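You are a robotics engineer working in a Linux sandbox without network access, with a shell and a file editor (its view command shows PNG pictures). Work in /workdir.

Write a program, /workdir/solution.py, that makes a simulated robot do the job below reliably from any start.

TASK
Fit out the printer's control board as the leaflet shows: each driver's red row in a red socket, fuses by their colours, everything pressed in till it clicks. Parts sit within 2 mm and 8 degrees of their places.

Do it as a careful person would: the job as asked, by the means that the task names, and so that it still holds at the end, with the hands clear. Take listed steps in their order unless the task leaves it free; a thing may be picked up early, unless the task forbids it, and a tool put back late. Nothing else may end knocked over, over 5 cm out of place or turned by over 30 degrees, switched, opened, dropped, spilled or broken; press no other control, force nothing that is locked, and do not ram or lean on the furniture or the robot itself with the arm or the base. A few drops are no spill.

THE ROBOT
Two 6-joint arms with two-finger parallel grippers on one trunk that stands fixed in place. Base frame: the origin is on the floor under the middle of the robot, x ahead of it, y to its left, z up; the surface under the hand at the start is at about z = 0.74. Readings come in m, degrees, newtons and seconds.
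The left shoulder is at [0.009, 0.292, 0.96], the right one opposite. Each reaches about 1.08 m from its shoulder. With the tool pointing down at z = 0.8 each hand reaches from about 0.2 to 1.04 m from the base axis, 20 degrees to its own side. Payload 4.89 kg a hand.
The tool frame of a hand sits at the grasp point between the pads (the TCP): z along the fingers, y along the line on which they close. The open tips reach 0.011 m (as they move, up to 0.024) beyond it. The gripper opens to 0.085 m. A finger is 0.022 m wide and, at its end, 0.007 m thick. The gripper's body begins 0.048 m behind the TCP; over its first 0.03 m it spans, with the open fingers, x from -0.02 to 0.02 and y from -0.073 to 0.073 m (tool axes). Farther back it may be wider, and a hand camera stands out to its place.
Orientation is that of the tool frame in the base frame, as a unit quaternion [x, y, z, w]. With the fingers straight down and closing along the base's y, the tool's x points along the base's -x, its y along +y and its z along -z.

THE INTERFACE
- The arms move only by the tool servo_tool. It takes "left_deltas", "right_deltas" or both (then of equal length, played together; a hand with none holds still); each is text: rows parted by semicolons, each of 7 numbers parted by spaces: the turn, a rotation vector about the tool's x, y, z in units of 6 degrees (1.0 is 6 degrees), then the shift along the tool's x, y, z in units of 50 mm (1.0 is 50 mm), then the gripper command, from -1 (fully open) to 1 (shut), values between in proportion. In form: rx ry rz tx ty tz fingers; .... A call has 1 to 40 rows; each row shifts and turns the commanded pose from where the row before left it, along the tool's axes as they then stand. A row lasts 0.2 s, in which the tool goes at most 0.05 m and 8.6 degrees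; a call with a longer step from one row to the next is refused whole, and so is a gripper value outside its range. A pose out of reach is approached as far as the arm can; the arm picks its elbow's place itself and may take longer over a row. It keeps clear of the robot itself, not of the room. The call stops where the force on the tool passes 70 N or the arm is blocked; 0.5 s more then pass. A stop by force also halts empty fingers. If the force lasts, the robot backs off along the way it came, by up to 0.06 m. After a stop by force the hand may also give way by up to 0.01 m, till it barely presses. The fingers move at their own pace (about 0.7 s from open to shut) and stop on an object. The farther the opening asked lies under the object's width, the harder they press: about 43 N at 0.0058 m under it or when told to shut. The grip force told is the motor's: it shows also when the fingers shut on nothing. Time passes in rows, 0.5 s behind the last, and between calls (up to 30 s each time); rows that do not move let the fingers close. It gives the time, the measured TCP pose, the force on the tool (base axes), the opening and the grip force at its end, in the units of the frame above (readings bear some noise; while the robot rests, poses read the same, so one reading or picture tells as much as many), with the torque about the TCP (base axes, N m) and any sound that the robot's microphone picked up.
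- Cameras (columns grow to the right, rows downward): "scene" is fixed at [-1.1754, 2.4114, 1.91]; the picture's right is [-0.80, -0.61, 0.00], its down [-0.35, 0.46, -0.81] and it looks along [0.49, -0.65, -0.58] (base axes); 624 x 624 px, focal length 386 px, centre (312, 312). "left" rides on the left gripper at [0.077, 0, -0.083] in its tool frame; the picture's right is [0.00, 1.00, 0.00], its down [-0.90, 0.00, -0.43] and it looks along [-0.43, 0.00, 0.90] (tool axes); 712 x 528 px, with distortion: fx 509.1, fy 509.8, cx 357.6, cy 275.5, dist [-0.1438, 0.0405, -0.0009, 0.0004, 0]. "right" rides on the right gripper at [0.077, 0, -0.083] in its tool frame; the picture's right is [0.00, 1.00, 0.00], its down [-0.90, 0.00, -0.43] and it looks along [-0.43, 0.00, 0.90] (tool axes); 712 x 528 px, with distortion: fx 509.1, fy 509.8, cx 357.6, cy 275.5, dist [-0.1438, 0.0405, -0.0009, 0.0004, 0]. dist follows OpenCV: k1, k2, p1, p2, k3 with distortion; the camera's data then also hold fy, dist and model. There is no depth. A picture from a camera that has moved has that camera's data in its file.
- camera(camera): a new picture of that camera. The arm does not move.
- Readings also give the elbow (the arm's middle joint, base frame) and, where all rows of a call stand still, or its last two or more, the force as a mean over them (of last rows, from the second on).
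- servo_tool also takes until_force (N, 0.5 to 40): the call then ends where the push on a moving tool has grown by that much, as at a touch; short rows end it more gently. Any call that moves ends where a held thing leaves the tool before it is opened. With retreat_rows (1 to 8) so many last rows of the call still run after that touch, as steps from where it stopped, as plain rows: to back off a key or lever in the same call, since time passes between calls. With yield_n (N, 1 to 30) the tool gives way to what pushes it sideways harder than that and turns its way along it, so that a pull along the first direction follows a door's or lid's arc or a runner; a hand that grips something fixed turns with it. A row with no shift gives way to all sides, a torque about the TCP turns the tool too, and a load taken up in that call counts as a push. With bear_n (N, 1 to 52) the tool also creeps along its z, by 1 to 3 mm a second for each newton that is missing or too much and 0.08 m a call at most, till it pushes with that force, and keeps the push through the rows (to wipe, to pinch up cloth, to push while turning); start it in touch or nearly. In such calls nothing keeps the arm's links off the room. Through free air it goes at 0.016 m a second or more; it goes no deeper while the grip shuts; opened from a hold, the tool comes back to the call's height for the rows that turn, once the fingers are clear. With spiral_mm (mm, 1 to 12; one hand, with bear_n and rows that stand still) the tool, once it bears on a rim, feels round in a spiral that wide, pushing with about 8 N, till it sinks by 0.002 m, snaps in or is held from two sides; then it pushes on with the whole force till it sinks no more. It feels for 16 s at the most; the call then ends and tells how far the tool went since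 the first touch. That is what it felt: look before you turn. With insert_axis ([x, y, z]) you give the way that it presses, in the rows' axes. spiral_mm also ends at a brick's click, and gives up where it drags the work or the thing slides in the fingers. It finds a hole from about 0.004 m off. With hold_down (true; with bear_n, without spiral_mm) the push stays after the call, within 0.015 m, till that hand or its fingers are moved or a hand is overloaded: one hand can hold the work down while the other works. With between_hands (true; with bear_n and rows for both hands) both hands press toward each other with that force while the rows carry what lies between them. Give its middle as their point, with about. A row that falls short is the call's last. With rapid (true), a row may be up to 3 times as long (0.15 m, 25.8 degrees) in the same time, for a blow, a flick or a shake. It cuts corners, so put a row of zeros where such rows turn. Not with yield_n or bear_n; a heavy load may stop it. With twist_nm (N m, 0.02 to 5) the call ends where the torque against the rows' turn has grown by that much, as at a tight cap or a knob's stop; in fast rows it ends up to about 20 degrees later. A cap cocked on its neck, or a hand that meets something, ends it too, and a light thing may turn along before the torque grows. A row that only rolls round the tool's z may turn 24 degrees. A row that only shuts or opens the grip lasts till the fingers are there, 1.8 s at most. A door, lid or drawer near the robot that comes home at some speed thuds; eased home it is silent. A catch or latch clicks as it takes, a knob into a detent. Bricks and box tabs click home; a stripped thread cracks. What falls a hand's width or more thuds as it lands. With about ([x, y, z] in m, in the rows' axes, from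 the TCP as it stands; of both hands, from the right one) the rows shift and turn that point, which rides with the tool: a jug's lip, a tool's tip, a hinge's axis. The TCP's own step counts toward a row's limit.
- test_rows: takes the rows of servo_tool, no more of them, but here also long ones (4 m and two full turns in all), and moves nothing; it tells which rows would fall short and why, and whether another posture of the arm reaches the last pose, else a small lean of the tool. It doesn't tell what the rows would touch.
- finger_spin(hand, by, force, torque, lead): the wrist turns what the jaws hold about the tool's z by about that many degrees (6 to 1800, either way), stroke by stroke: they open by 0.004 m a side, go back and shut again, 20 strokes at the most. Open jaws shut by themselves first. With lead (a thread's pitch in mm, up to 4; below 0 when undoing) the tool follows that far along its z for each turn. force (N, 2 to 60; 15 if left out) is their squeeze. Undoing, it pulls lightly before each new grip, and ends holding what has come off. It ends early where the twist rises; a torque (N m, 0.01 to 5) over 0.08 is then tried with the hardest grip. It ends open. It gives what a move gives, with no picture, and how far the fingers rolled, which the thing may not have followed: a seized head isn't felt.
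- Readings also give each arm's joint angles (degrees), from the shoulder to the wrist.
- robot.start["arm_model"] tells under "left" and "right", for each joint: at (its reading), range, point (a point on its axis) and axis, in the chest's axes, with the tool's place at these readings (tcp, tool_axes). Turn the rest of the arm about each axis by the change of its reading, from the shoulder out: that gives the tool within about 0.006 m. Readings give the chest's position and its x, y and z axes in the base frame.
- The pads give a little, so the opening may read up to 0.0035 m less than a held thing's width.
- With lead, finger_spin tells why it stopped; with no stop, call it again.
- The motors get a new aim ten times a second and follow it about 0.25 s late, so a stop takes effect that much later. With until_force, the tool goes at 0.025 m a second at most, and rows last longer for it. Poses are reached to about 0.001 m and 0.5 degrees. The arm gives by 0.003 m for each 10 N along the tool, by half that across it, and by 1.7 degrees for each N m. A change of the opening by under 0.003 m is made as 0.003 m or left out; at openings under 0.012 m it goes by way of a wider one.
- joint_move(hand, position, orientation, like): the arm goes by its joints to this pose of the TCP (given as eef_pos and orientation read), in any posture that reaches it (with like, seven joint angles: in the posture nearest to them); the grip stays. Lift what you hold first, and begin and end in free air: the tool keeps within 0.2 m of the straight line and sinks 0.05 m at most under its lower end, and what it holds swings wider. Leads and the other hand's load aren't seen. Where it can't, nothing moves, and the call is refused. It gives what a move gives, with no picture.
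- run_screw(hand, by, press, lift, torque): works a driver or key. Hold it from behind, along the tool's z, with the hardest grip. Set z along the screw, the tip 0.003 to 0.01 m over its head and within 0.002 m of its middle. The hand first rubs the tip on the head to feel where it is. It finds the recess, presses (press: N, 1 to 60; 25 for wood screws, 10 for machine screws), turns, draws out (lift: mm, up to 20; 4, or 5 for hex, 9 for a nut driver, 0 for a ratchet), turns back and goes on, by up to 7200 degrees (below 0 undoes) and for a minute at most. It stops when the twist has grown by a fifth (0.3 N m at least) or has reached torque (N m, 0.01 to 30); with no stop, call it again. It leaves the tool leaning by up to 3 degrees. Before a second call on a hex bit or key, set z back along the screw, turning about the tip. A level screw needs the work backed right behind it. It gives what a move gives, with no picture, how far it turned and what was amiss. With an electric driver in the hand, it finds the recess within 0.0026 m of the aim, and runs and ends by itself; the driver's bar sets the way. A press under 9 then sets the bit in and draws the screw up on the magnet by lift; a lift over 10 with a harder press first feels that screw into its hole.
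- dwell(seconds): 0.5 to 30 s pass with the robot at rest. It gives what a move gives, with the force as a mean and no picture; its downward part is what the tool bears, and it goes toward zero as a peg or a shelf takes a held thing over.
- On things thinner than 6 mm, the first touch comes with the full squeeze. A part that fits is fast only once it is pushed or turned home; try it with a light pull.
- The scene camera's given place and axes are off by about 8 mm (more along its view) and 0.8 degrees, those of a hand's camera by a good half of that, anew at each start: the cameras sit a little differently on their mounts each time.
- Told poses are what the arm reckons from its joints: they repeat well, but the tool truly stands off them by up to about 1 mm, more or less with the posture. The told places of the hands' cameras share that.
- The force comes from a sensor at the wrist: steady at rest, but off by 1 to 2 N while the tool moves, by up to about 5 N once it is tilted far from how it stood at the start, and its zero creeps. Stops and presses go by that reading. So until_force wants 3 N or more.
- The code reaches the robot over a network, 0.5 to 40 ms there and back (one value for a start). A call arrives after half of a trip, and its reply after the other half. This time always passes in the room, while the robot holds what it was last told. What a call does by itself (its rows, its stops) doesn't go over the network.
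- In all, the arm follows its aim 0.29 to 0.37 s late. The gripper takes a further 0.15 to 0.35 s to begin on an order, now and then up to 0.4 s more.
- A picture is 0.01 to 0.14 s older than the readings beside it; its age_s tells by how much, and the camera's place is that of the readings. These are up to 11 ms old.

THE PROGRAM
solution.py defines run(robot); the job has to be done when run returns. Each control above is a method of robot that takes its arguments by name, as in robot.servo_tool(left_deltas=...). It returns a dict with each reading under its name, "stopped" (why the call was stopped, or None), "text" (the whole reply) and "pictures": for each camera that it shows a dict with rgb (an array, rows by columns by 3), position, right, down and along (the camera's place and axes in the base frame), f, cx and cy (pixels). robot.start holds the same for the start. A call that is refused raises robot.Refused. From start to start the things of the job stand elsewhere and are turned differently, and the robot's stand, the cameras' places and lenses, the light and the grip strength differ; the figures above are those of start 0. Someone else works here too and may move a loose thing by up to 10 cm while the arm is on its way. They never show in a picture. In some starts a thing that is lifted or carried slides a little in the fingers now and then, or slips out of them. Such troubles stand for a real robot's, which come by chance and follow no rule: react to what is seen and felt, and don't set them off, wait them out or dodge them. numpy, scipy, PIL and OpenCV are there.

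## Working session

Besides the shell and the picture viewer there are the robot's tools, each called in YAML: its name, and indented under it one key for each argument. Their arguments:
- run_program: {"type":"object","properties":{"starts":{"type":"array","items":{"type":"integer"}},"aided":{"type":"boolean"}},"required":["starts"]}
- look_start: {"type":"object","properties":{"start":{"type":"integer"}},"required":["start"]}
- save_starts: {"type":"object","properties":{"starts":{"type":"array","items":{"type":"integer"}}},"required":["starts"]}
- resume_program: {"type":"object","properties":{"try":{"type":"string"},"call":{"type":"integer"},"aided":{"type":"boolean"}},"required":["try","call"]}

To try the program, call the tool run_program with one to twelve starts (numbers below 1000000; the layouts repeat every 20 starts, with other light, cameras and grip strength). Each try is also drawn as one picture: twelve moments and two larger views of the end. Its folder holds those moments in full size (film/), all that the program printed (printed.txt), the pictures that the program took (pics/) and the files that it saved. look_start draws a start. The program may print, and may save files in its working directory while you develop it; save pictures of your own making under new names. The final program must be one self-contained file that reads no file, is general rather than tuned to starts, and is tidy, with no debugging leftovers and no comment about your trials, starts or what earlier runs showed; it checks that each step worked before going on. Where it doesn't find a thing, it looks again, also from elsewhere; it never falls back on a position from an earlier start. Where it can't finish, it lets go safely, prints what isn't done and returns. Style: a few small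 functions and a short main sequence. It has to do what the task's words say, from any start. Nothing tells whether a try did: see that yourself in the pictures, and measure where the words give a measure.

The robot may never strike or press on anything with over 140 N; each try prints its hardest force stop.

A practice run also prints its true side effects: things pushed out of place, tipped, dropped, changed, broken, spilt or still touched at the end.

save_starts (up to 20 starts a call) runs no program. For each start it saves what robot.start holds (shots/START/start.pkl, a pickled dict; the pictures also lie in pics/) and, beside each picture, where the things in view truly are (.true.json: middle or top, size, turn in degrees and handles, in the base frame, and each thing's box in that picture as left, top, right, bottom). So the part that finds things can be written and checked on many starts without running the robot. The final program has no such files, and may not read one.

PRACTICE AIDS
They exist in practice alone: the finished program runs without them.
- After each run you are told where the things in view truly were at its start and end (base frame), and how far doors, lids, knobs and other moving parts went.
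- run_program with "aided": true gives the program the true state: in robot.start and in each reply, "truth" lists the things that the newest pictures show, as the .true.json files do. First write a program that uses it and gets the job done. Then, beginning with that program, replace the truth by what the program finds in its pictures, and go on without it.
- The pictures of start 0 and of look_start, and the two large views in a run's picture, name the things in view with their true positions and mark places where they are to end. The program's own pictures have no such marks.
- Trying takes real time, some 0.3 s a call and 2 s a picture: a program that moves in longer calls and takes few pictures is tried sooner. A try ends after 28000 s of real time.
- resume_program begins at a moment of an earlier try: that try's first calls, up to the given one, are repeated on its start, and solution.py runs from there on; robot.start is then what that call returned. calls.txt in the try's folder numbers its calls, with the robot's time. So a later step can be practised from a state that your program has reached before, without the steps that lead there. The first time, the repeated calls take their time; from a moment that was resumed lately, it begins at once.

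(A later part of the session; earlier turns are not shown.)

```bash
cd /workdir; wc -l src/*; cat dev/mk.sh
```

```text
   29 src/00_head.py
  164 src/10_geom.py
  139 src/20_models.py
  286 src/30_vision.py
  160 src/35_table.py
  128 src/40_arm.py
  202 src/50_bench.py
  161 src/60_plan.py
  219 src/70_act.py
  128 src/90_main.py
 1616 total
#!/bin/bash
# mk.sh [experiment.py] | mk.sh -r RUN CALL 'seat indices (python expr, optional)'
cd /workdir
if [ "$1" = "-r" ]; then
python3 - "$2" "$3" "${4:-None}" > /tmp/exp.py <<'P'
import sys,pickle,glob,base64,zlib
S=pickle.load(open(glob.glob(f'/workdir/runs/{sys.argv[1]}*')[0]+'/trace.pkl','rb'))['states'][int(sys.argv[2])]
print(f'''def run(robot):
    import base64, zlib
    S = pickle.loads(zlib.decompress(base64.b64decode({base64.b64encode(zlib.compress(pickle.dumps(S)))!r})))
    bench = restore(robot, S); bench.seats = [SEATS[k] for k in {sys.argv[3]} or range(S["seat"], 12)]
    fit_all(bench)''')
P
set -- /tmp/exp.py
fi
cat src/[0-9]*.py $1 dev/trace.py > solution.py
python3 -c "import ast;ast.parse(open('solution.py').read())"
```

```bash
cd /workdir; cat src/00_head.py src/10_geom.py src/20_models.py src/30_vision.py
```

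```text
"""Fit out the printer's control board: drivers, fuses, relay, terminal plugs, fan mount.

One arm does the work. Its camera is calibrated on the board, and every thing is found by fitting a
box model to pictures. Lying parts go by way of a free spot near the table's edge, where the hand
has room to tilt and take them by their top end. Poses are 4x4 matrices, in metres, in the base frame.
"""
from contextlib import suppress
from copy import copy
from dataclasses import dataclass, replace
from functools import cache, cached_property, lru_cache
from itertools import product

import cv2
import numpy as np
from scipy.ndimage import maximum_filter1d
from scipy.optimize import least_squares
from scipy.spatial.distance import cdist
from scipy.spatial.transform import Rotation

MM = 0.001
X, Y, Z = np.eye(3)
TABLE_Z = 0.74
SAFE_Z = TABLE_Z + 0.108


class Trouble(Exception):
    """A step that did not work out."""


# ---------------------------------------------------------------- geometry

def unit(v):
    return np.asarray(v, float) / np.linalg.norm(v, axis=-1, keepdims=True)


def turn(axis, degrees):
    return Rotation.from_rotvec(unit(axis) * np.radians(degrees)).as_matrix()


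def heading(degrees):
    return np.array([np.cos(np.radians(degrees)), np.sin(np.radians(degrees)), 0.0])


def bearing(v):
    return np.degrees(np.arctan2(v[1], v[0]))


def angle(a, b):
    return np.degrees(np.arccos(np.clip(unit(a) @ unit(b), -1, 1)))


def axes(z, x):
    """The rotation with this z axis whose x axis is nearest to x."""
    z = unit(z)
    x = unit(x - z * (x @ z))
    return np.c_[x, np.cross(z, x), z]


def pose(position=(0, 0, 0), rotation=np.eye(3)):
    T = np.eye(4)
    T[:3, :3], T[:3, 3] = rotation, position
    return T


def inverse(T):
    return pose(-T[:3, :3].T @ T[:3, 3], T[:3, :3].T)


def apply(T, points):
    return points @ T[:3, :3].T + T[:3, 3]


def shifted(T, shift):
    return pose(T[:3, 3] + shift, T[:3, :3])


def nudged(T, step, pivot):
    """T turned by the rotation vector step[:3] about the pivot and shifted by step[3:]."""
    R = Rotation.from_rotvec(step[:3]).as_matrix()
    return pose(pivot + step[3:] - R @ pivot, R) @ T


def step_to(A, B, pivot):
    """The step that nudges B to A."""
    change = A @ inverse(B)
    return np.r_[Rotation.from_matrix(change[:3, :3]).as_rotvec(), apply(change, pivot) - pivot]


def distance(A, B):
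    return np.linalg.norm(A[:3, 3] - B[:3, 3])


def swivel(A, B):
    """The angle between the orientations of two poses."""
    return np.degrees(np.arccos(np.clip((np.sum(A[:3, :3] * B[:3, :3]) - 1) / 2, -1, 1)))


def span(middle, size):
    return middle - size / 2, middle + size / 2


class Shape:
    """Boxes (material, x range, y range, z range in mm) in a thing's own frame."""

    def __init__(self, boxes):
        self.boxes = list(boxes)
        self.material = np.array([list(MATERIALS).index(box[0]) for box in self.boxes])
        ranges = np.sort([box[1:] for box in self.boxes], axis=2) * MM
        self.low, self.high = ranges[..., 0], ranges[..., 1]
        self.corners = np.array([corner for box in ranges for corner in product(*box)])
        self.middle = (self.low.min(0) + self.high.max(0)) / 2
        self.size = self.high.max(0) - self.low.min(0)
        self.radius = np.linalg.norm(self.corners - self.middle, axis=1).max()
        self.area = self.size.prod() / self.size.min() / MM ** 2

    @cached_property
    def outline(self):
        """Points along all box edges, and their directions."""
        points, directions = [], []
        for (low, high), axis in product(zip(self.low, self.high), range(3)):
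            count = int((high[axis] - low[axis]) / max(self.radius / 50, 0.7 * MM))
            steps = list(zip(low, high))
            steps[axis] = np.linspace(low[axis], high[axis], count + 2)[1:-1]
            points += product(*steps)
            directions += [np.eye(3)[axis]] * 4 * count
        return np.array(points), np.array(directions)

    @cached_property
    def cloud(self):
        """Points throughout the boxes, at most 15 mm apart."""
        return np.array([point for ends in zip(self.low, self.high)
                         for point in product(*(np.linspace(a, b, 2 + int((b - a) / 0.015)) for a, b in zip(*ends)))])


@dataclass(eq=False)
class Thing:
    """A shape at a pose."""
    shape: Shape
    pose: np.ndarray

    def at(self, T):
        return Thing(self.shape, T)

    def on(self, lines):
        """The thing with its middle where the lines (point, direction) cross. On a single line it keeps its height."""
        across = [(np.eye(3) - np.outer(way, way), point - self.middle) for point, way in lines]
        shift = np.linalg.solve(sum(A for A, _ in across) + 1e-4 * np.outer(Z, Z), sum(A @ gap for A, gap in across))
        return self.at(shifted(self.pose, shift))

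    @property
    def middle(self):
        return apply(self.pose, self.shape.middle)

    @property
    def reversed(self):
        return self.at(self.pose @ pose(rotation=turn(Z, 180)))

    @property
    def corners(self):
        return apply(self.pose, self.shape.corners)

    def cast(self, origin, rays):
        """Distance, material (0 for a miss) and face axis of each ray's first hit."""
        shape, towards = self.shape, self.middle - origin
        hits = np.zeros((3, len(rays)))
        hits[0] = np.inf
        close = towards @ towards - (rays @ towards) ** 2 < shape.radius ** 2
        start = apply(inverse(self.pose), origin)
        slope = (1 / (rays[close] @ self.pose[:3, :3] + 1e-12)).T.astype(np.float32)[:, None]
        a, b = ((side - start).T.astype(np.float32)[..., None] * slope for side in (shape.low, shape.high))
        entries = np.minimum(a, b)
        near, far = entries.max(0), np.maximum(a, b).min(0)
        near[(near > far) | (far < 0)] = np.inf
        box, ray = near.argmin(0), np.arange(near.shape[1])
        hits[:, close] = near[box, ray], shape.material[box] * np.isfinite(near[box, ray]), entries[:, box, ray].argmax(0)
        return hits

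    @cached_property
    def points(self):
        return np.r_[self.corners, apply(self.pose, self.shape.outline[0])]

    def clearance(self, points, most):
        """The distance to the nearest of the points, or most if that is less."""
        shape, local = self.shape, apply(inverse(self.pose), points)
        local = local[(np.abs(local - shape.middle) < shape.size / 2 + most).all(1), None]
        return np.linalg.norm(np.maximum(np.maximum(shape.low - local, local - shape.high), 0), axis=2).min(initial=most)

    def room(self, others, most):
        """The distance to the nearest of the other things, or most if that is less."""
        near = [other for other in others if self.clearance(other.middle[None], other.shape.radius + most) < other.shape.radius + most]
        return min((a.clearance(b.points, most) for other in near for a, b in ((self, other), (other, self))), default=most)


# ---------------------------------------------------------------- the things

# Each material's colour relative to the table top, and how readily its pixels show each tint.
TINTS = ("pale", "dark", "red", "orange", "yellow", "green", "blue")
MATERIALS = {
    "table": ((1.0, 1.0, 1.0), {"pale": 1}),
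    "steel": ((1.0, 1.0, 1.0), {"pale": 1}),
    "white": ((1.2, 1.2, 1.2), {"pale": 1}),
    "grey": ((0.6, 0.6, 0.6), {"pale": 1, "dark": 0.3}),
    "black": ((0.25, 0.25, 0.25), {"dark": 1}),
    "red": ((1.0, 0.2, 0.2), {"red": 1}),
    "orange": ((1.2, 0.65, 0.15), {"orange": 1}),
    "yellow": ((1.2, 1.05, 0.2), {"yellow": 1}),
    "gold": ((1.0, 0.8, 0.35), {"yellow": 0.5, "orange": 0.5, "pale": 0.5, "dark": 0.1}),
    "pins": ((1.0, 0.9, 0.65), {"yellow": 0.5, "orange": 0.5, "pale": 0.8, "dark": 0.1, "red": 0.1}),
    "green": ((0.3, 0.8, 0.35), {"green": 1}),
    "pcb": ((0.2, 0.35, 0.25), {"green": 0.6, "dark": 0.2, "pale": 0.7}),
    "blue": ((0.2, 0.4, 0.9), {"blue": 1, "dark": 0.1}),
}
COLOURS = np.array([colour for colour, _ in MATERIALS.values()])
LOG_ODDS = np.log([[shown.get(tint, 0.04) for tint in TINTS] for _, shown in MATERIALS.values()])


class Part(Shape):
    """A part, upright as it sits on the board.

    It is first spotted as a patch of its colour. rests are the turns (axis, degrees) in which it can lie. handles are the ways to hold it: the axis
    along which the jaws close, the height and the width there, and how low the fingertips may go if
    it is to be put in that way, all in mm. A keyed part fits only one way round.
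    """

    def __init__(self, name, colour, keyed, boxes, rests, handles):
        super().__init__(boxes)
        self.name, self.keyed, self.handles = name, keyed, handles
        self.tint = next(iter(MATERIALS[colour][1]))
        self.patch = max(np.sort(np.ptp(box[1:], axis=1))[1:].prod() for box in boxes if box[0] == colour)
        turns = [turn(*rest) for rest in rests]
        self.rests = [pose([*-(R @ self.middle)[:2], -(self.corners @ R[2]).min()], R) for R in turns]


DRIVER = Part(
    "driver", "blue", True,
    [("white", span(0, 15.2), span(0, 20.3), (2.45, 4.05)), ("blue", span(0, 10), span(0, 14), (4.05, 17))]
    + [box for colour, x in (("red", -6.35), ("black", 6.35))
       for box in ((colour, span(x, 2.5), span(0, 20.3), (0, 2.45)), (colour, span(x, 2.5), span(0, 20.3), (4.05, 5)),
                   ("pins", span(x, 0.7), span(0, 18.8), (-6, 0)))],
    [(Y, 102), (Y, -102), (Y, 0), (X, 104), (X, -104), (X, 180)],
    [(Y, 10, 14, 5.7), (X, 10, 10, 5.7), (Y, 2.4, 20.3, None), (X, 2.4, 15.2, None), (Z, 5.5, 23, None)])
FUSES = [Part(
    f"{colour} fuse", colour, False,
    [(colour, span(0, 4.8), span(0, 18.6), (0, 10.5)), (colour, span(0, 5.5), span(0, 19), (10.5, 12.6))]
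    + [("steel", span(0, 0.7), span(y, 5.2), (-6.5, 0)) for y in (-4.65, 4.65)],
    [(Y, 88), (X, 90), (X, 180)],
    [(Y, 7, 19, 1.5), (X, 7, 5.5, 1.5), (Y, 7, 19, None), (Z, 3, 19.1, None)])
    for colour in ("red", "blue", "yellow")]
RELAY = Part(
    "relay", "black", False,
    [("black", span(0, 22), span(0, 15.5), (0, 24))]
    + [("gold", span(x, 0.8), span(0, 9.8), (-7.9, 0)) for x in (-4.55, 4.55)],
    [(X, 90), (Y, 90), (X, 180)],
    [(X, 14, 22, 2), (Y, 14, 15.6, 2), (X, 12, 22, None), (Y, 12, 15.6, None), (Z, 8, 32, None)])
PLUG = Part(
    "plug", "green", True,
    [("green", span(0, 20.4), span(0, 11.2), (8, 22)), ("green", span(0, 19), (-2, 4.5), (0, 8))]
    + [box for x in (-7.62, -2.54, 2.54, 7.62) for box in (("steel", span(x, 3.3), span(0.45, 3.3), (21.7, 22.1)),
                                                           ("black", span(x, 3.2), (-5.65, -4.6), (11, 15.5)))],
    [(X, 90), (X, -90), (X, 0), (Y, 90), (Y, -90), (X, 180)],
    [(Y, 18.5, 11.2, 14.6), (X, 14, 20.4, None), (Y, 14, 11.2, None), (Z, 11, 22, None)])
FAN_MOUNT = Part(
    "fan mount", "black", False,
    [("orange", span(0, 147.2), span(0, 43.8), (0, 4.8)), ("black", span(0, 39.5), span(0, 39.5), (4.8, 14.6))]
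    + [box for x in (-80, 80) for box in (("orange", span(x, 16.8), span(0, 4), (0, 7.7)),
                                          ("orange", span(x, 4), span(0, 16.8), (0, 7.7)))],
    [(X, 0)],
    [(Y, 9, 40, 5.8), (X, 9, 40, 5.8)])
PARTS = [FAN_MOUNT, PLUG, DRIVER, *FUSES, RELAY]

# The board's frame is in the middle of its top face: x along the row of drivers, y towards that row.
BOARD_HEIGHT = 53.7 * MM
DRIVER_X, FUSE_X, PLUG_X = (-56, -28, 0, 28, 56), (-74, -48, -22), (42, 72)
BOARD = Shape(
    [("steel", span(0, 200), span(0, 110), (-53.7, -5)),
     ("pcb", span(0, 180), span(0, 96), (-1.6, 0)),
     ("white", span(12, 18.2), span(-27, 18.2), (0, 8))]
    + [box for x in DRIVER_X for box in (("red", span(x - 6.35, 4.8), span(20, 23.2), (0, 8.5)),
                                         ("black", (x - 3.95, x + 8.75), span(20, 23.2), (0, 8.5)))]
    + [box for fuse, x in zip(FUSES, FUSE_X) for box in (("black", span(x, 6.4), span(-25, 22), (0, 9)),
                                                         (fuse.tint, span(x, 16), span(-42.25, 7.6), (-1, 0.02)))]
    + [box for x in PLUG_X for box in (("green", span(x, 23.8), span(-30.5, 11.8), (0, 9)),
                                       ("green", span(x, 23.8), (-26, -24.6), (9, 15)))]
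    + [box for x in (-80, 80) for box in (("steel", span(x, 8), span(20, 8), (0, 33)),
                                          ("steel", span(x, 4.5), span(20, 4.5), (33, 39)))])

# The fuse rack as it looks, and as an obstacle: the fingers may come down on its thin plate as on the table.
RACK_Y = (-58, 0, 58)
RACK, FLAT_RACK = (Shape([("steel", span(0, 43.5), span(0, 167.6), (-1, plate))]
                         + [("grey", span(0, 12), span(y, 26), (0, 11)) for y in RACK_Y]) for plate in (2.5, 0))


@dataclass(frozen=True)
class Seat:
    """Where a part belongs on the board, how deep it goes in, and the shift that sets it on the rim instead, in mm."""
    part: Part
    place: tuple
    depth: float
    rim: tuple


# In the leaflet's order.
SEATS = ([Seat(DRIVER, (x, 20, 8.5), 6, (0, 5, 0)) for x in DRIVER_X]
         + [Seat(fuse, (x, -25, 9), 6.5, (0, 4.6, 0)) for fuse, x in zip(FUSES, FUSE_X)]
         + [Seat(RELAY, (12, -27, 8), 7.9, (3.3, 0, 0))]
         + [Seat(PLUG, (x, -32.15, 1), 8, (0, -4.2, 0)) for x in PLUG_X]
         + [Seat(FAN_MOUNT, (0, 20, 33), 6, (5.5, 0, 0))])


def fingertip(gap):
    """How far the fingertips reach beyond the TCP: they swing on links as the jaws close."""
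    return np.sqrt(0.05715 ** 2 - (gap / 2 - 0.0051) ** 2) - 0.0328


@cache
def hand_shape(half):
    """The gripper and its camera in the tool's frame, with the jaws half mm from the middle."""
    tip = fingertip(2 * half * MM) / MM
    fingers = [("black", span(0, width), (side * half, side * (half + thickness)), (tip - back, tip - front))
               for side in (-1, 1)
               for width, thickness, front, back in ((22, 7.5, 0, 20), (22, 13, 20, 38), (27, 27, 36, 50), (39, 36, 50, 75))]
    return Shape(fingers + [("black", span(0, 44), span(0, 2 * max(54, half + 36)), (-90, -48)),
                            ("black", span(0, 82), span(0, 84), (-200, -88)),
                            ("black", (-58, -27), span(0, 50), (-115, -71)),
                            ("black", (61, 101), span(0, 50), (-114, -73)),
                            ("black", (37, 101), span(0, 50), (-130, -110))])


def hand_at(tool, gap):
    return Thing(hand_shape(round(gap / MM * 2) / 4), tool)


# ---------------------------------------------------------------- pictures

class View:
    """A hand camera's picture, placed by the arm's own reading. The correction of the mount is shared with the arm."""

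    def __init__(self, picture, tool, lens, mount, gap):
        self.tool, self.told, self.mount = tool, tool @ lens, mount
        self.fingers = Thing(Shape(hand_at(self.tool, gap).shape.boxes[:8]), self.tool)
        self.matrix = np.array([[picture["f"], 0, picture["cx"]], [0, picture["fy"], picture["cy"]], [0, 0, 1]])
        self.dist = np.array(picture["dist"], float)
        rgb = cv2.GaussianBlur(picture["rgb"].astype(np.float32), (0, 0), 0.7)
        self.rgb = rgb / table_colour(rgb)
        self.tint = tints(self.rgb)
        self.bare = (self.tint == 0) & (self.rgb.min(2) > 0.84 * self.rgb.max(2))
        self.changed = None

    @property
    def camera(self):
        return self.told @ mount_correction(*self.mount)

    def project(self, points):
        local = apply(inverse(self.camera), points)
        a, b = np.moveaxis(np.clip(local[..., :2] / np.maximum(local[..., 2:], 1e-3), -1.5, 1.5), -1, 0)
        k1, k2, p1, p2, k3 = self.dist
        r = a * a + b * b
        scale = 1 + r * (k1 + r * (k2 + r * k3))
        bent = np.stack([a * scale + 2 * p1 * a * b + p2 * (r + 2 * a * a),
                         b * scale + 2 * p2 * a * b + p1 * (r + 2 * b * b)], -1)
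        return bent * self.matrix.diagonal()[:2] + self.matrix[:2, 2]

    def rays(self, pixels):
        flat = cv2.undistortPoints(np.reshape(pixels, (-1, 1, 2)).astype(float), self.matrix, self.dist)[:, 0]
        return unit(np.c_[flat, np.ones(len(flat))] @ self.camera[:3, :3].T)

    def on_level(self, pixels, z):
        origin, rays = self.camera[:3, 3], self.rays(pixels).reshape(*np.shape(pixels)[:-1], 3)
        return origin + rays * (z - origin[2]) / np.minimum(rays[..., 2:], -0.05)

    def range(self, points):
        return np.linalg.norm(points - self.camera[:3, 3], axis=-1)

    def across(self, point, size):
        """How many pixels a length covers at that point."""
        return size * self.matrix[0, 0] / self.range(point)

    def inside(self, pixels, margin=0):
        return ((pixels >= margin) & (pixels <= np.array(self.tint.shape[::-1]) - 1 - margin)).all(-1)

    def cast(self, scene, rays):
        """Distance, material and face axis where the rays first meet the fingers or a thing of the scene."""
        hits = np.array([thing.cast(self.camera[:3, 3], rays) for thing in (self.fingers, *scene)])
        depth, material, face = hits[hits[:, 0].argmin(0), :, np.arange(len(rays))].T
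        return depth, material.astype(int), face

    def sees(self, points, scene, margin=0):
        depth = self.cast(scene, unit(points - self.camera[:3, 3]))[0]
        return self.inside(self.project(points), margin) & (depth > self.range(points) - 0.2 * MM)


@lru_cache(16)
def mount_correction(*step):
    return nudged(np.eye(4), np.array(step), np.zeros(3))


def table_colour(rgb):
    """The commonest colour among the picture's brighter, greyish pixels."""
    pixels = rgb[::4, ::4].reshape(-1, 3) + 1
    pixels = pixels[pixels.min(1) > 0.7 * pixels.max(1)]
    pixels = pixels[pixels.mean(1) > 0.55 * np.percentile(pixels.mean(1), 85)]
    return np.median(pixels, 0)


def tints(rgb):
    """Each pixel's index into TINTS."""
    hue, saturation, value = cv2.split(cv2.cvtColor(rgb, cv2.COLOR_RGB2HSV))
    coloured = (saturation > 0.22) & (saturation * value > 0.09)
    by_hue = np.array([2, 3, 4, 5, 6, 2])[np.digitize(hue, [15, 38, 75, 180, 290])]
    return np.where(coloured, by_hue, value < 0.42).astype(np.uint8)


def sample(image, pixels, method=cv2.INTER_LINEAR):
    pixels = pixels.astype(np.float32)
    return cv2.remap(image, pixels[..., 0], pixels[..., 1], method, borderMode=cv2.BORDER_REPLICATE)


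def find_edges(view, thing, reach, scene):
    """For the thing's visible edge points: the points, picture normals, best pixels nearby, contrasts."""
    own, directions = thing.shape.outline
    keep = view.sees(apply(thing.pose, own), [thing, *scene], reach + 2)
    if not keep.any():
        return np.zeros((0, 3)), np.zeros((0, 2)), np.zeros((0, 2)), np.zeros(0)
    own, points = own[keep], apply(thing.pose, own[keep])
    pixels = view.project(points)
    along = view.project(points + 0.1 * MM * directions[keep] @ thing.pose[:3, :3].T) - pixels
    normals = unit(along[:, ::-1] * (1, -1) + 1e-9)
    (_, behind, face), (_, ahead, other_face) = (view.cast([thing, *scene], view.rays(pixels + side * normals))
                                                 for side in (-1, 1))
    keep = (behind != ahead) | ((face != other_face) & (behind > 0))
    for side in (-4, 4):
        keep &= view.cast(scene, view.rays(pixels + side * normals))[0] > view.range(points) + 2 * MM
    change = COLOURS[ahead] - COLOURS[behind]
    plain = np.linalg.norm(change, axis=1) < 0.2
    change = unit(np.where(plain[:, None], 1.0, change - 0.5 * change.mean(1, keepdims=True)))

    offsets = np.arange(-reach - 1, reach + 1.1, 0.5)
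    profiles = sample(view.rgb, pixels[:, None] + offsets[:, None] * normals[:, None])
    slopes = np.einsum("nsc,nc->ns", profiles[:, 4:] - profiles[:, :-4], change)
    offset, contrast = peaks(np.where(plain[:, None], 0.6 * np.abs(slopes), slopes), offsets[2:-2])
    return own[keep], normals[keep], (pixels + offset[:, None] * normals)[keep], contrast[keep]


def peaks(curves, offsets):
    """Place and height of each curve's best peak, preferring those near offset 0."""
    rows, last = np.arange(len(curves)), len(offsets) - 2
    best = np.clip((curves * np.exp(-0.5 * (offsets / offsets[-1]) ** 2)).argmax(1), 1, last)
    best = np.clip(best + curves[rows[:, None], best[:, None] + (-1, 0, 1)].argmax(1) - 1, 1, last)
    before, peak, after = (curves[rows, best + k] for k in (-1, 0, 1))
    between = np.clip(0.5 * (after - before) / np.maximum(2 * peak - before - after, 1e-6), -1, 1)
    return offsets[best] + between * (offsets[1] - offsets[0]), np.maximum(peak, 0) * (peak >= np.maximum(before, after))


def solve(views, edges, thing, start, freedom, tolerance, frame=np.eye(3), calibrate=None):
    """The thing, moved to lay its edge points on their pixels to within about tolerance pixels.

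    freedom is how far it is likely to be turned about the frame's x, y, z (degrees) and shifted along
    them (mm) from the start. With calibrate, a function that gives further misses, the camera's mount
    is corrected too.
    """
    mount = views[0].mount
    scales = np.r_[np.radians(freedom[:3]), np.multiply(freedom[3:], MM), np.repeat([np.radians(1), 5 * MM], 3)]
    weights = np.clip(np.concatenate([found[3] for found in edges]) / 0.25, 0, 0.5)

    def place(values):
        step = values * scales[:len(values)]
        if calibrate:
            mount[:] = step[6:]
        return nudged(start.pose, np.r_[frame @ step[:3], frame @ step[3:6]], start.middle)

    def misses(values):
        T = place(values)
        errors = np.concatenate([((view.project(apply(T, points)) - pixels) * normals).sum(1)
                                 for view, (points, normals, pixels, _) in zip(views, edges)]) / tolerance
        return np.r_[weights * np.sign(errors) * np.sqrt(np.log1p(errors ** 2)), values, calibrate() if calibrate else []]

    so_far = step_to(thing.pose, start.pose, start.middle).reshape(2, 3) @ frame
    so_far = (np.r_[so_far.ravel(), mount] / scales)[:12 if calibrate else 6]
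    found = least_squares(lambda change: misses(so_far + change), 0 * so_far, method="lm", ftol=1e-4, max_nfev=200)
    return thing.at(place(so_far + found.x))


def fit(views, start, freedom, scene=(), reaches=(8, 5, 3, 2), frame=np.eye(3)):
    """The thing, moved till its edges lie on the pictures' edges, searching ever fewer pixels away."""
    thing = start
    for reach in reaches:
        edges = [find_edges(view, thing, reach, scene) for view in views]
        thing = solve(views, edges, thing, start, freedom, reach / 4, frame)
    return thing


def edge_support(views, thing, scene=()):
    """From 0 to 1: how clearly the pictures show the thing's edges where they ought to be."""
    support = [np.zeros(10)]
    for view in views:
        points, _, pixels, contrast = find_edges(view, thing, 2, scene)
        misses = np.linalg.norm(view.project(apply(thing.pose, points)) - pixels, axis=1)
        support.append(np.clip(contrast / 0.1, 0, 1) * np.exp(-0.5 * misses ** 2))
    return np.concatenate(support).mean()


def changes(view, board, earlier, earlier_board):
    """Where a view of the board differs from an earlier one from the same side by more than a shadow would."""
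    pixels = np.stack(np.meshgrid(*map(np.arange, view.tint.shape[::-1])), -1)
    points = apply(earlier_board.pose @ inverse(board.pose), view.on_level(pixels, board.pose[2, 3] + 6 * MM))
    now, then = (np.log(cv2.blur(rgb, (3, 3)) + 0.06) for rgb in (view.rgb, sample(earlier.rgb, earlier.project(points))))
    differences = []
    for shift in product((-1, 0, 1), repeat=2):
        ratio = now - np.roll(then, shift, (0, 1))
        differences.append(np.linalg.norm(ratio - np.clip(ratio.mean(2, keepdims=True), -0.3, 0.1), axis=2))
    return np.float32(np.clip(np.min(differences, axis=0) / 0.15 - 0.5, 0, 1))


def pixel_grid(view, point, radius, cell, scene):
    """Rays through a square grid around the point, and there each material's log odds against the background."""
    steps = np.arange(-radius, radius + 1) * cell
    pixels = np.stack(np.meshgrid(steps, steps), -1) + view.project(point)
    rays = view.rays(pixels)
    depth, background, _ = (values.reshape(pixels.shape[:2]) for values in view.cast(scene, rays))
    shown = np.array([sample(view.tint, pixels + cell * np.array(spot), cv2.INTER_NEAREST)
                      for spot in product((-0.25, 0.25), repeat=2)])
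    usual = LOG_ODDS[background, shown] if view.changed is None else 1 - 4 * sample(view.changed, pixels)
    evidence = (LOG_ODDS[:, shown] - usual).mean(1)
    return rays.reshape(*depth.shape, 3), np.float32(evidence * (view.inside(pixels) & (depth > view.range(point))))


def colour_support(views, thing, scene=()):
    """How well the thing explains the colours: log odds summed over its area in square mm, mean of the views."""
    total = 0.0
    for view in views:
        cell = thing.shape.radius / 24
        rays, evidence = pixel_grid(view, thing.middle, 24, view.across(thing.middle, cell), scene)
        material = thing.cast(view.camera[:3, 3], rays.reshape(-1, 3))[1].astype(int)
        hit = np.flatnonzero(material)
        total += evidence.reshape(len(evidence), -1)[material[hit], hit].sum() * (cell / MM) ** 2
    return total / len(views)


def search(views, shape, rests, spot, step, scene=()):
    """The shape in each rest and turn about the vertical where it best fits the colours near the spot, best first.

    The spot is near the shape's middle. With one view the shape stays at the height of the rest.
    """
    size, guesses = max(16, int(shape.radius / (4 * MM))), []
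    slack = size * 2 // 3
    grids = [(view.camera[:3, 3], *pixel_grid(view, spot, size + slack, view.across(spot, shape.radius) / size, scene))
             for view in views]
    for rest, yaw in product(rests, range(0, 360, step)):
        thing, total, lines = Thing(shape, pose(rotation=turn(Z, yaw)) @ rest), 0, []
        for eye, rays, evidence in grids:
            window = rays[slack:-slack, slack:-slack]
            material = thing.on([(eye, window[size, size])]).cast(eye, window.reshape(-1, 3))[1].reshape(window.shape[:2])
            scores = sum(cv2.matchTemplate(evidence[m], np.float32(material == m), cv2.TM_CCORR) for m in set(shape.material))
            _, score, _, (column, row) = cv2.minMaxLoc(scores)
            total += score
            lines.append((eye, rays[row + size, column + size]))
        guesses.append((total, thing.on(lines)))
    return [thing for _, thing in sorted(guesses, key=lambda guess: -guess[0])]


def spots(view, part, level):
    """The middles, on that level, of the patches of about the part's size that have changed, or else have its tint."""
    mask = view.tint == TINTS.index(part.tint) if view.changed is None else view.changed > 0.5
    mask = cv2.morphologyEx(np.uint8(mask), cv2.MORPH_CLOSE, np.ones((3, 3)))
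    _, _, stats, centres = cv2.connectedComponentsWithStats(cv2.morphologyEx(mask, cv2.MORPH_OPEN, np.ones((3, 3))))
    return [spot for area, spot in zip(stats[1:, 4], view.on_level(centres, level)[1:])
            if 0.22 * part.patch < area / view.across(spot, MM) ** 2 < 2.5 * part.area]


def distinct(guesses, count):
    """The first few guesses that are turned differently."""
    kept = []
    for guess in guesses:
        if len(kept) < count and all(swivel(guess.pose, other.pose) > 30 for other in kept):
            kept.append(guess)
    return kept


def find_board(view, shape):
    """The board as one picture shows it, or None."""
    green = cv2.blur(np.float32(view.tint == TINTS.index("green")), (121, 121))
    spot = view.on_level(cv2.minMaxLoc(green)[3], TABLE_Z + BOARD_HEIGHT / 2)
    guesses = search([view], shape, [pose((TABLE_Z + BOARD_HEIGHT) * Z)], spot, 4)
    boards = [fit([view], guess, (0.3, 0.3, 5, 8, 8, 8), reaches=(16, 12, 8, 5, 3, 2)) for guess in distinct(guesses, 2)]
    board = max(boards, key=lambda board: edge_support([view], board))
    note("board", board.middle * 1e3, bearing(board.pose[:3, 0]), np.array([(edge_support([view], b), colour_support([view], b)) for b in boards]).ravel())  # DBG
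    return board if edge_support([view], board) > 0.45 and colour_support([view], board) > 3000 else None


def levelled(board):
    """The board standing squarely on the table."""
    return board.at(pose([*board.pose[:2, 3], TABLE_Z + BOARD_HEIGHT], axes(Z, board.pose[:3, 0])))


def between_fingers(view):
    """The point midway between the fingertips as the picture shows it, in the camera's frame."""
    tips, bare = Thing(Shape(view.fingers.shape.boxes[::4]), view.tool), copy(view)
    bare.fingers = tips.at(shifted(view.tool, Z))
    seen = fit([bare], tips, (0.1, 0.1, 0.5, 1.5, 2, 1.5), reaches=(14, 10, 6, 3, 2), frame=view.tool[:3, :3])
    note("fingers", (seen.middle - tips.middle) @ view.tool[:3, :3] * 1e3, edge_support([bare], seen))  # DBG
    return apply(inverse(view.camera), seen.middle)


def agree(sightings):
    """The one board that all (view, board) sightings show, once the camera's mount is corrected.

    The last round also makes the fingers appear in the middle of the hand.
    """
    views = [view for view, _ in sightings]
    start = board = levelled(sightings[-1][1])
    edges, freedom = [find_edges(view, seen, 2, ()) for view, seen in sightings], (0.05, 0.05, 3, 5, 5, 0.01)
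    for tolerance in (20, 4, 1):
        board = solve(views, edges, board, start, freedom, tolerance, calibrate=list)
    middle = np.median([between_fingers(view) for view in views], axis=0)
    board = solve(views, edges, board, start, freedom, 0.5,
                  calibrate=lambda: [apply(inverse(views[0].tool) @ views[0].camera, middle)[1] / (0.01 * MM)])
    note("calibrated", board.middle * 1e3, bearing(board.pose[:3, 0]), np.degrees(views[0].mount[:3]), views[0].mount[3:] * 1e3, np.array([edge_support([v], board) for v in views]))  # DBG
    return board
```

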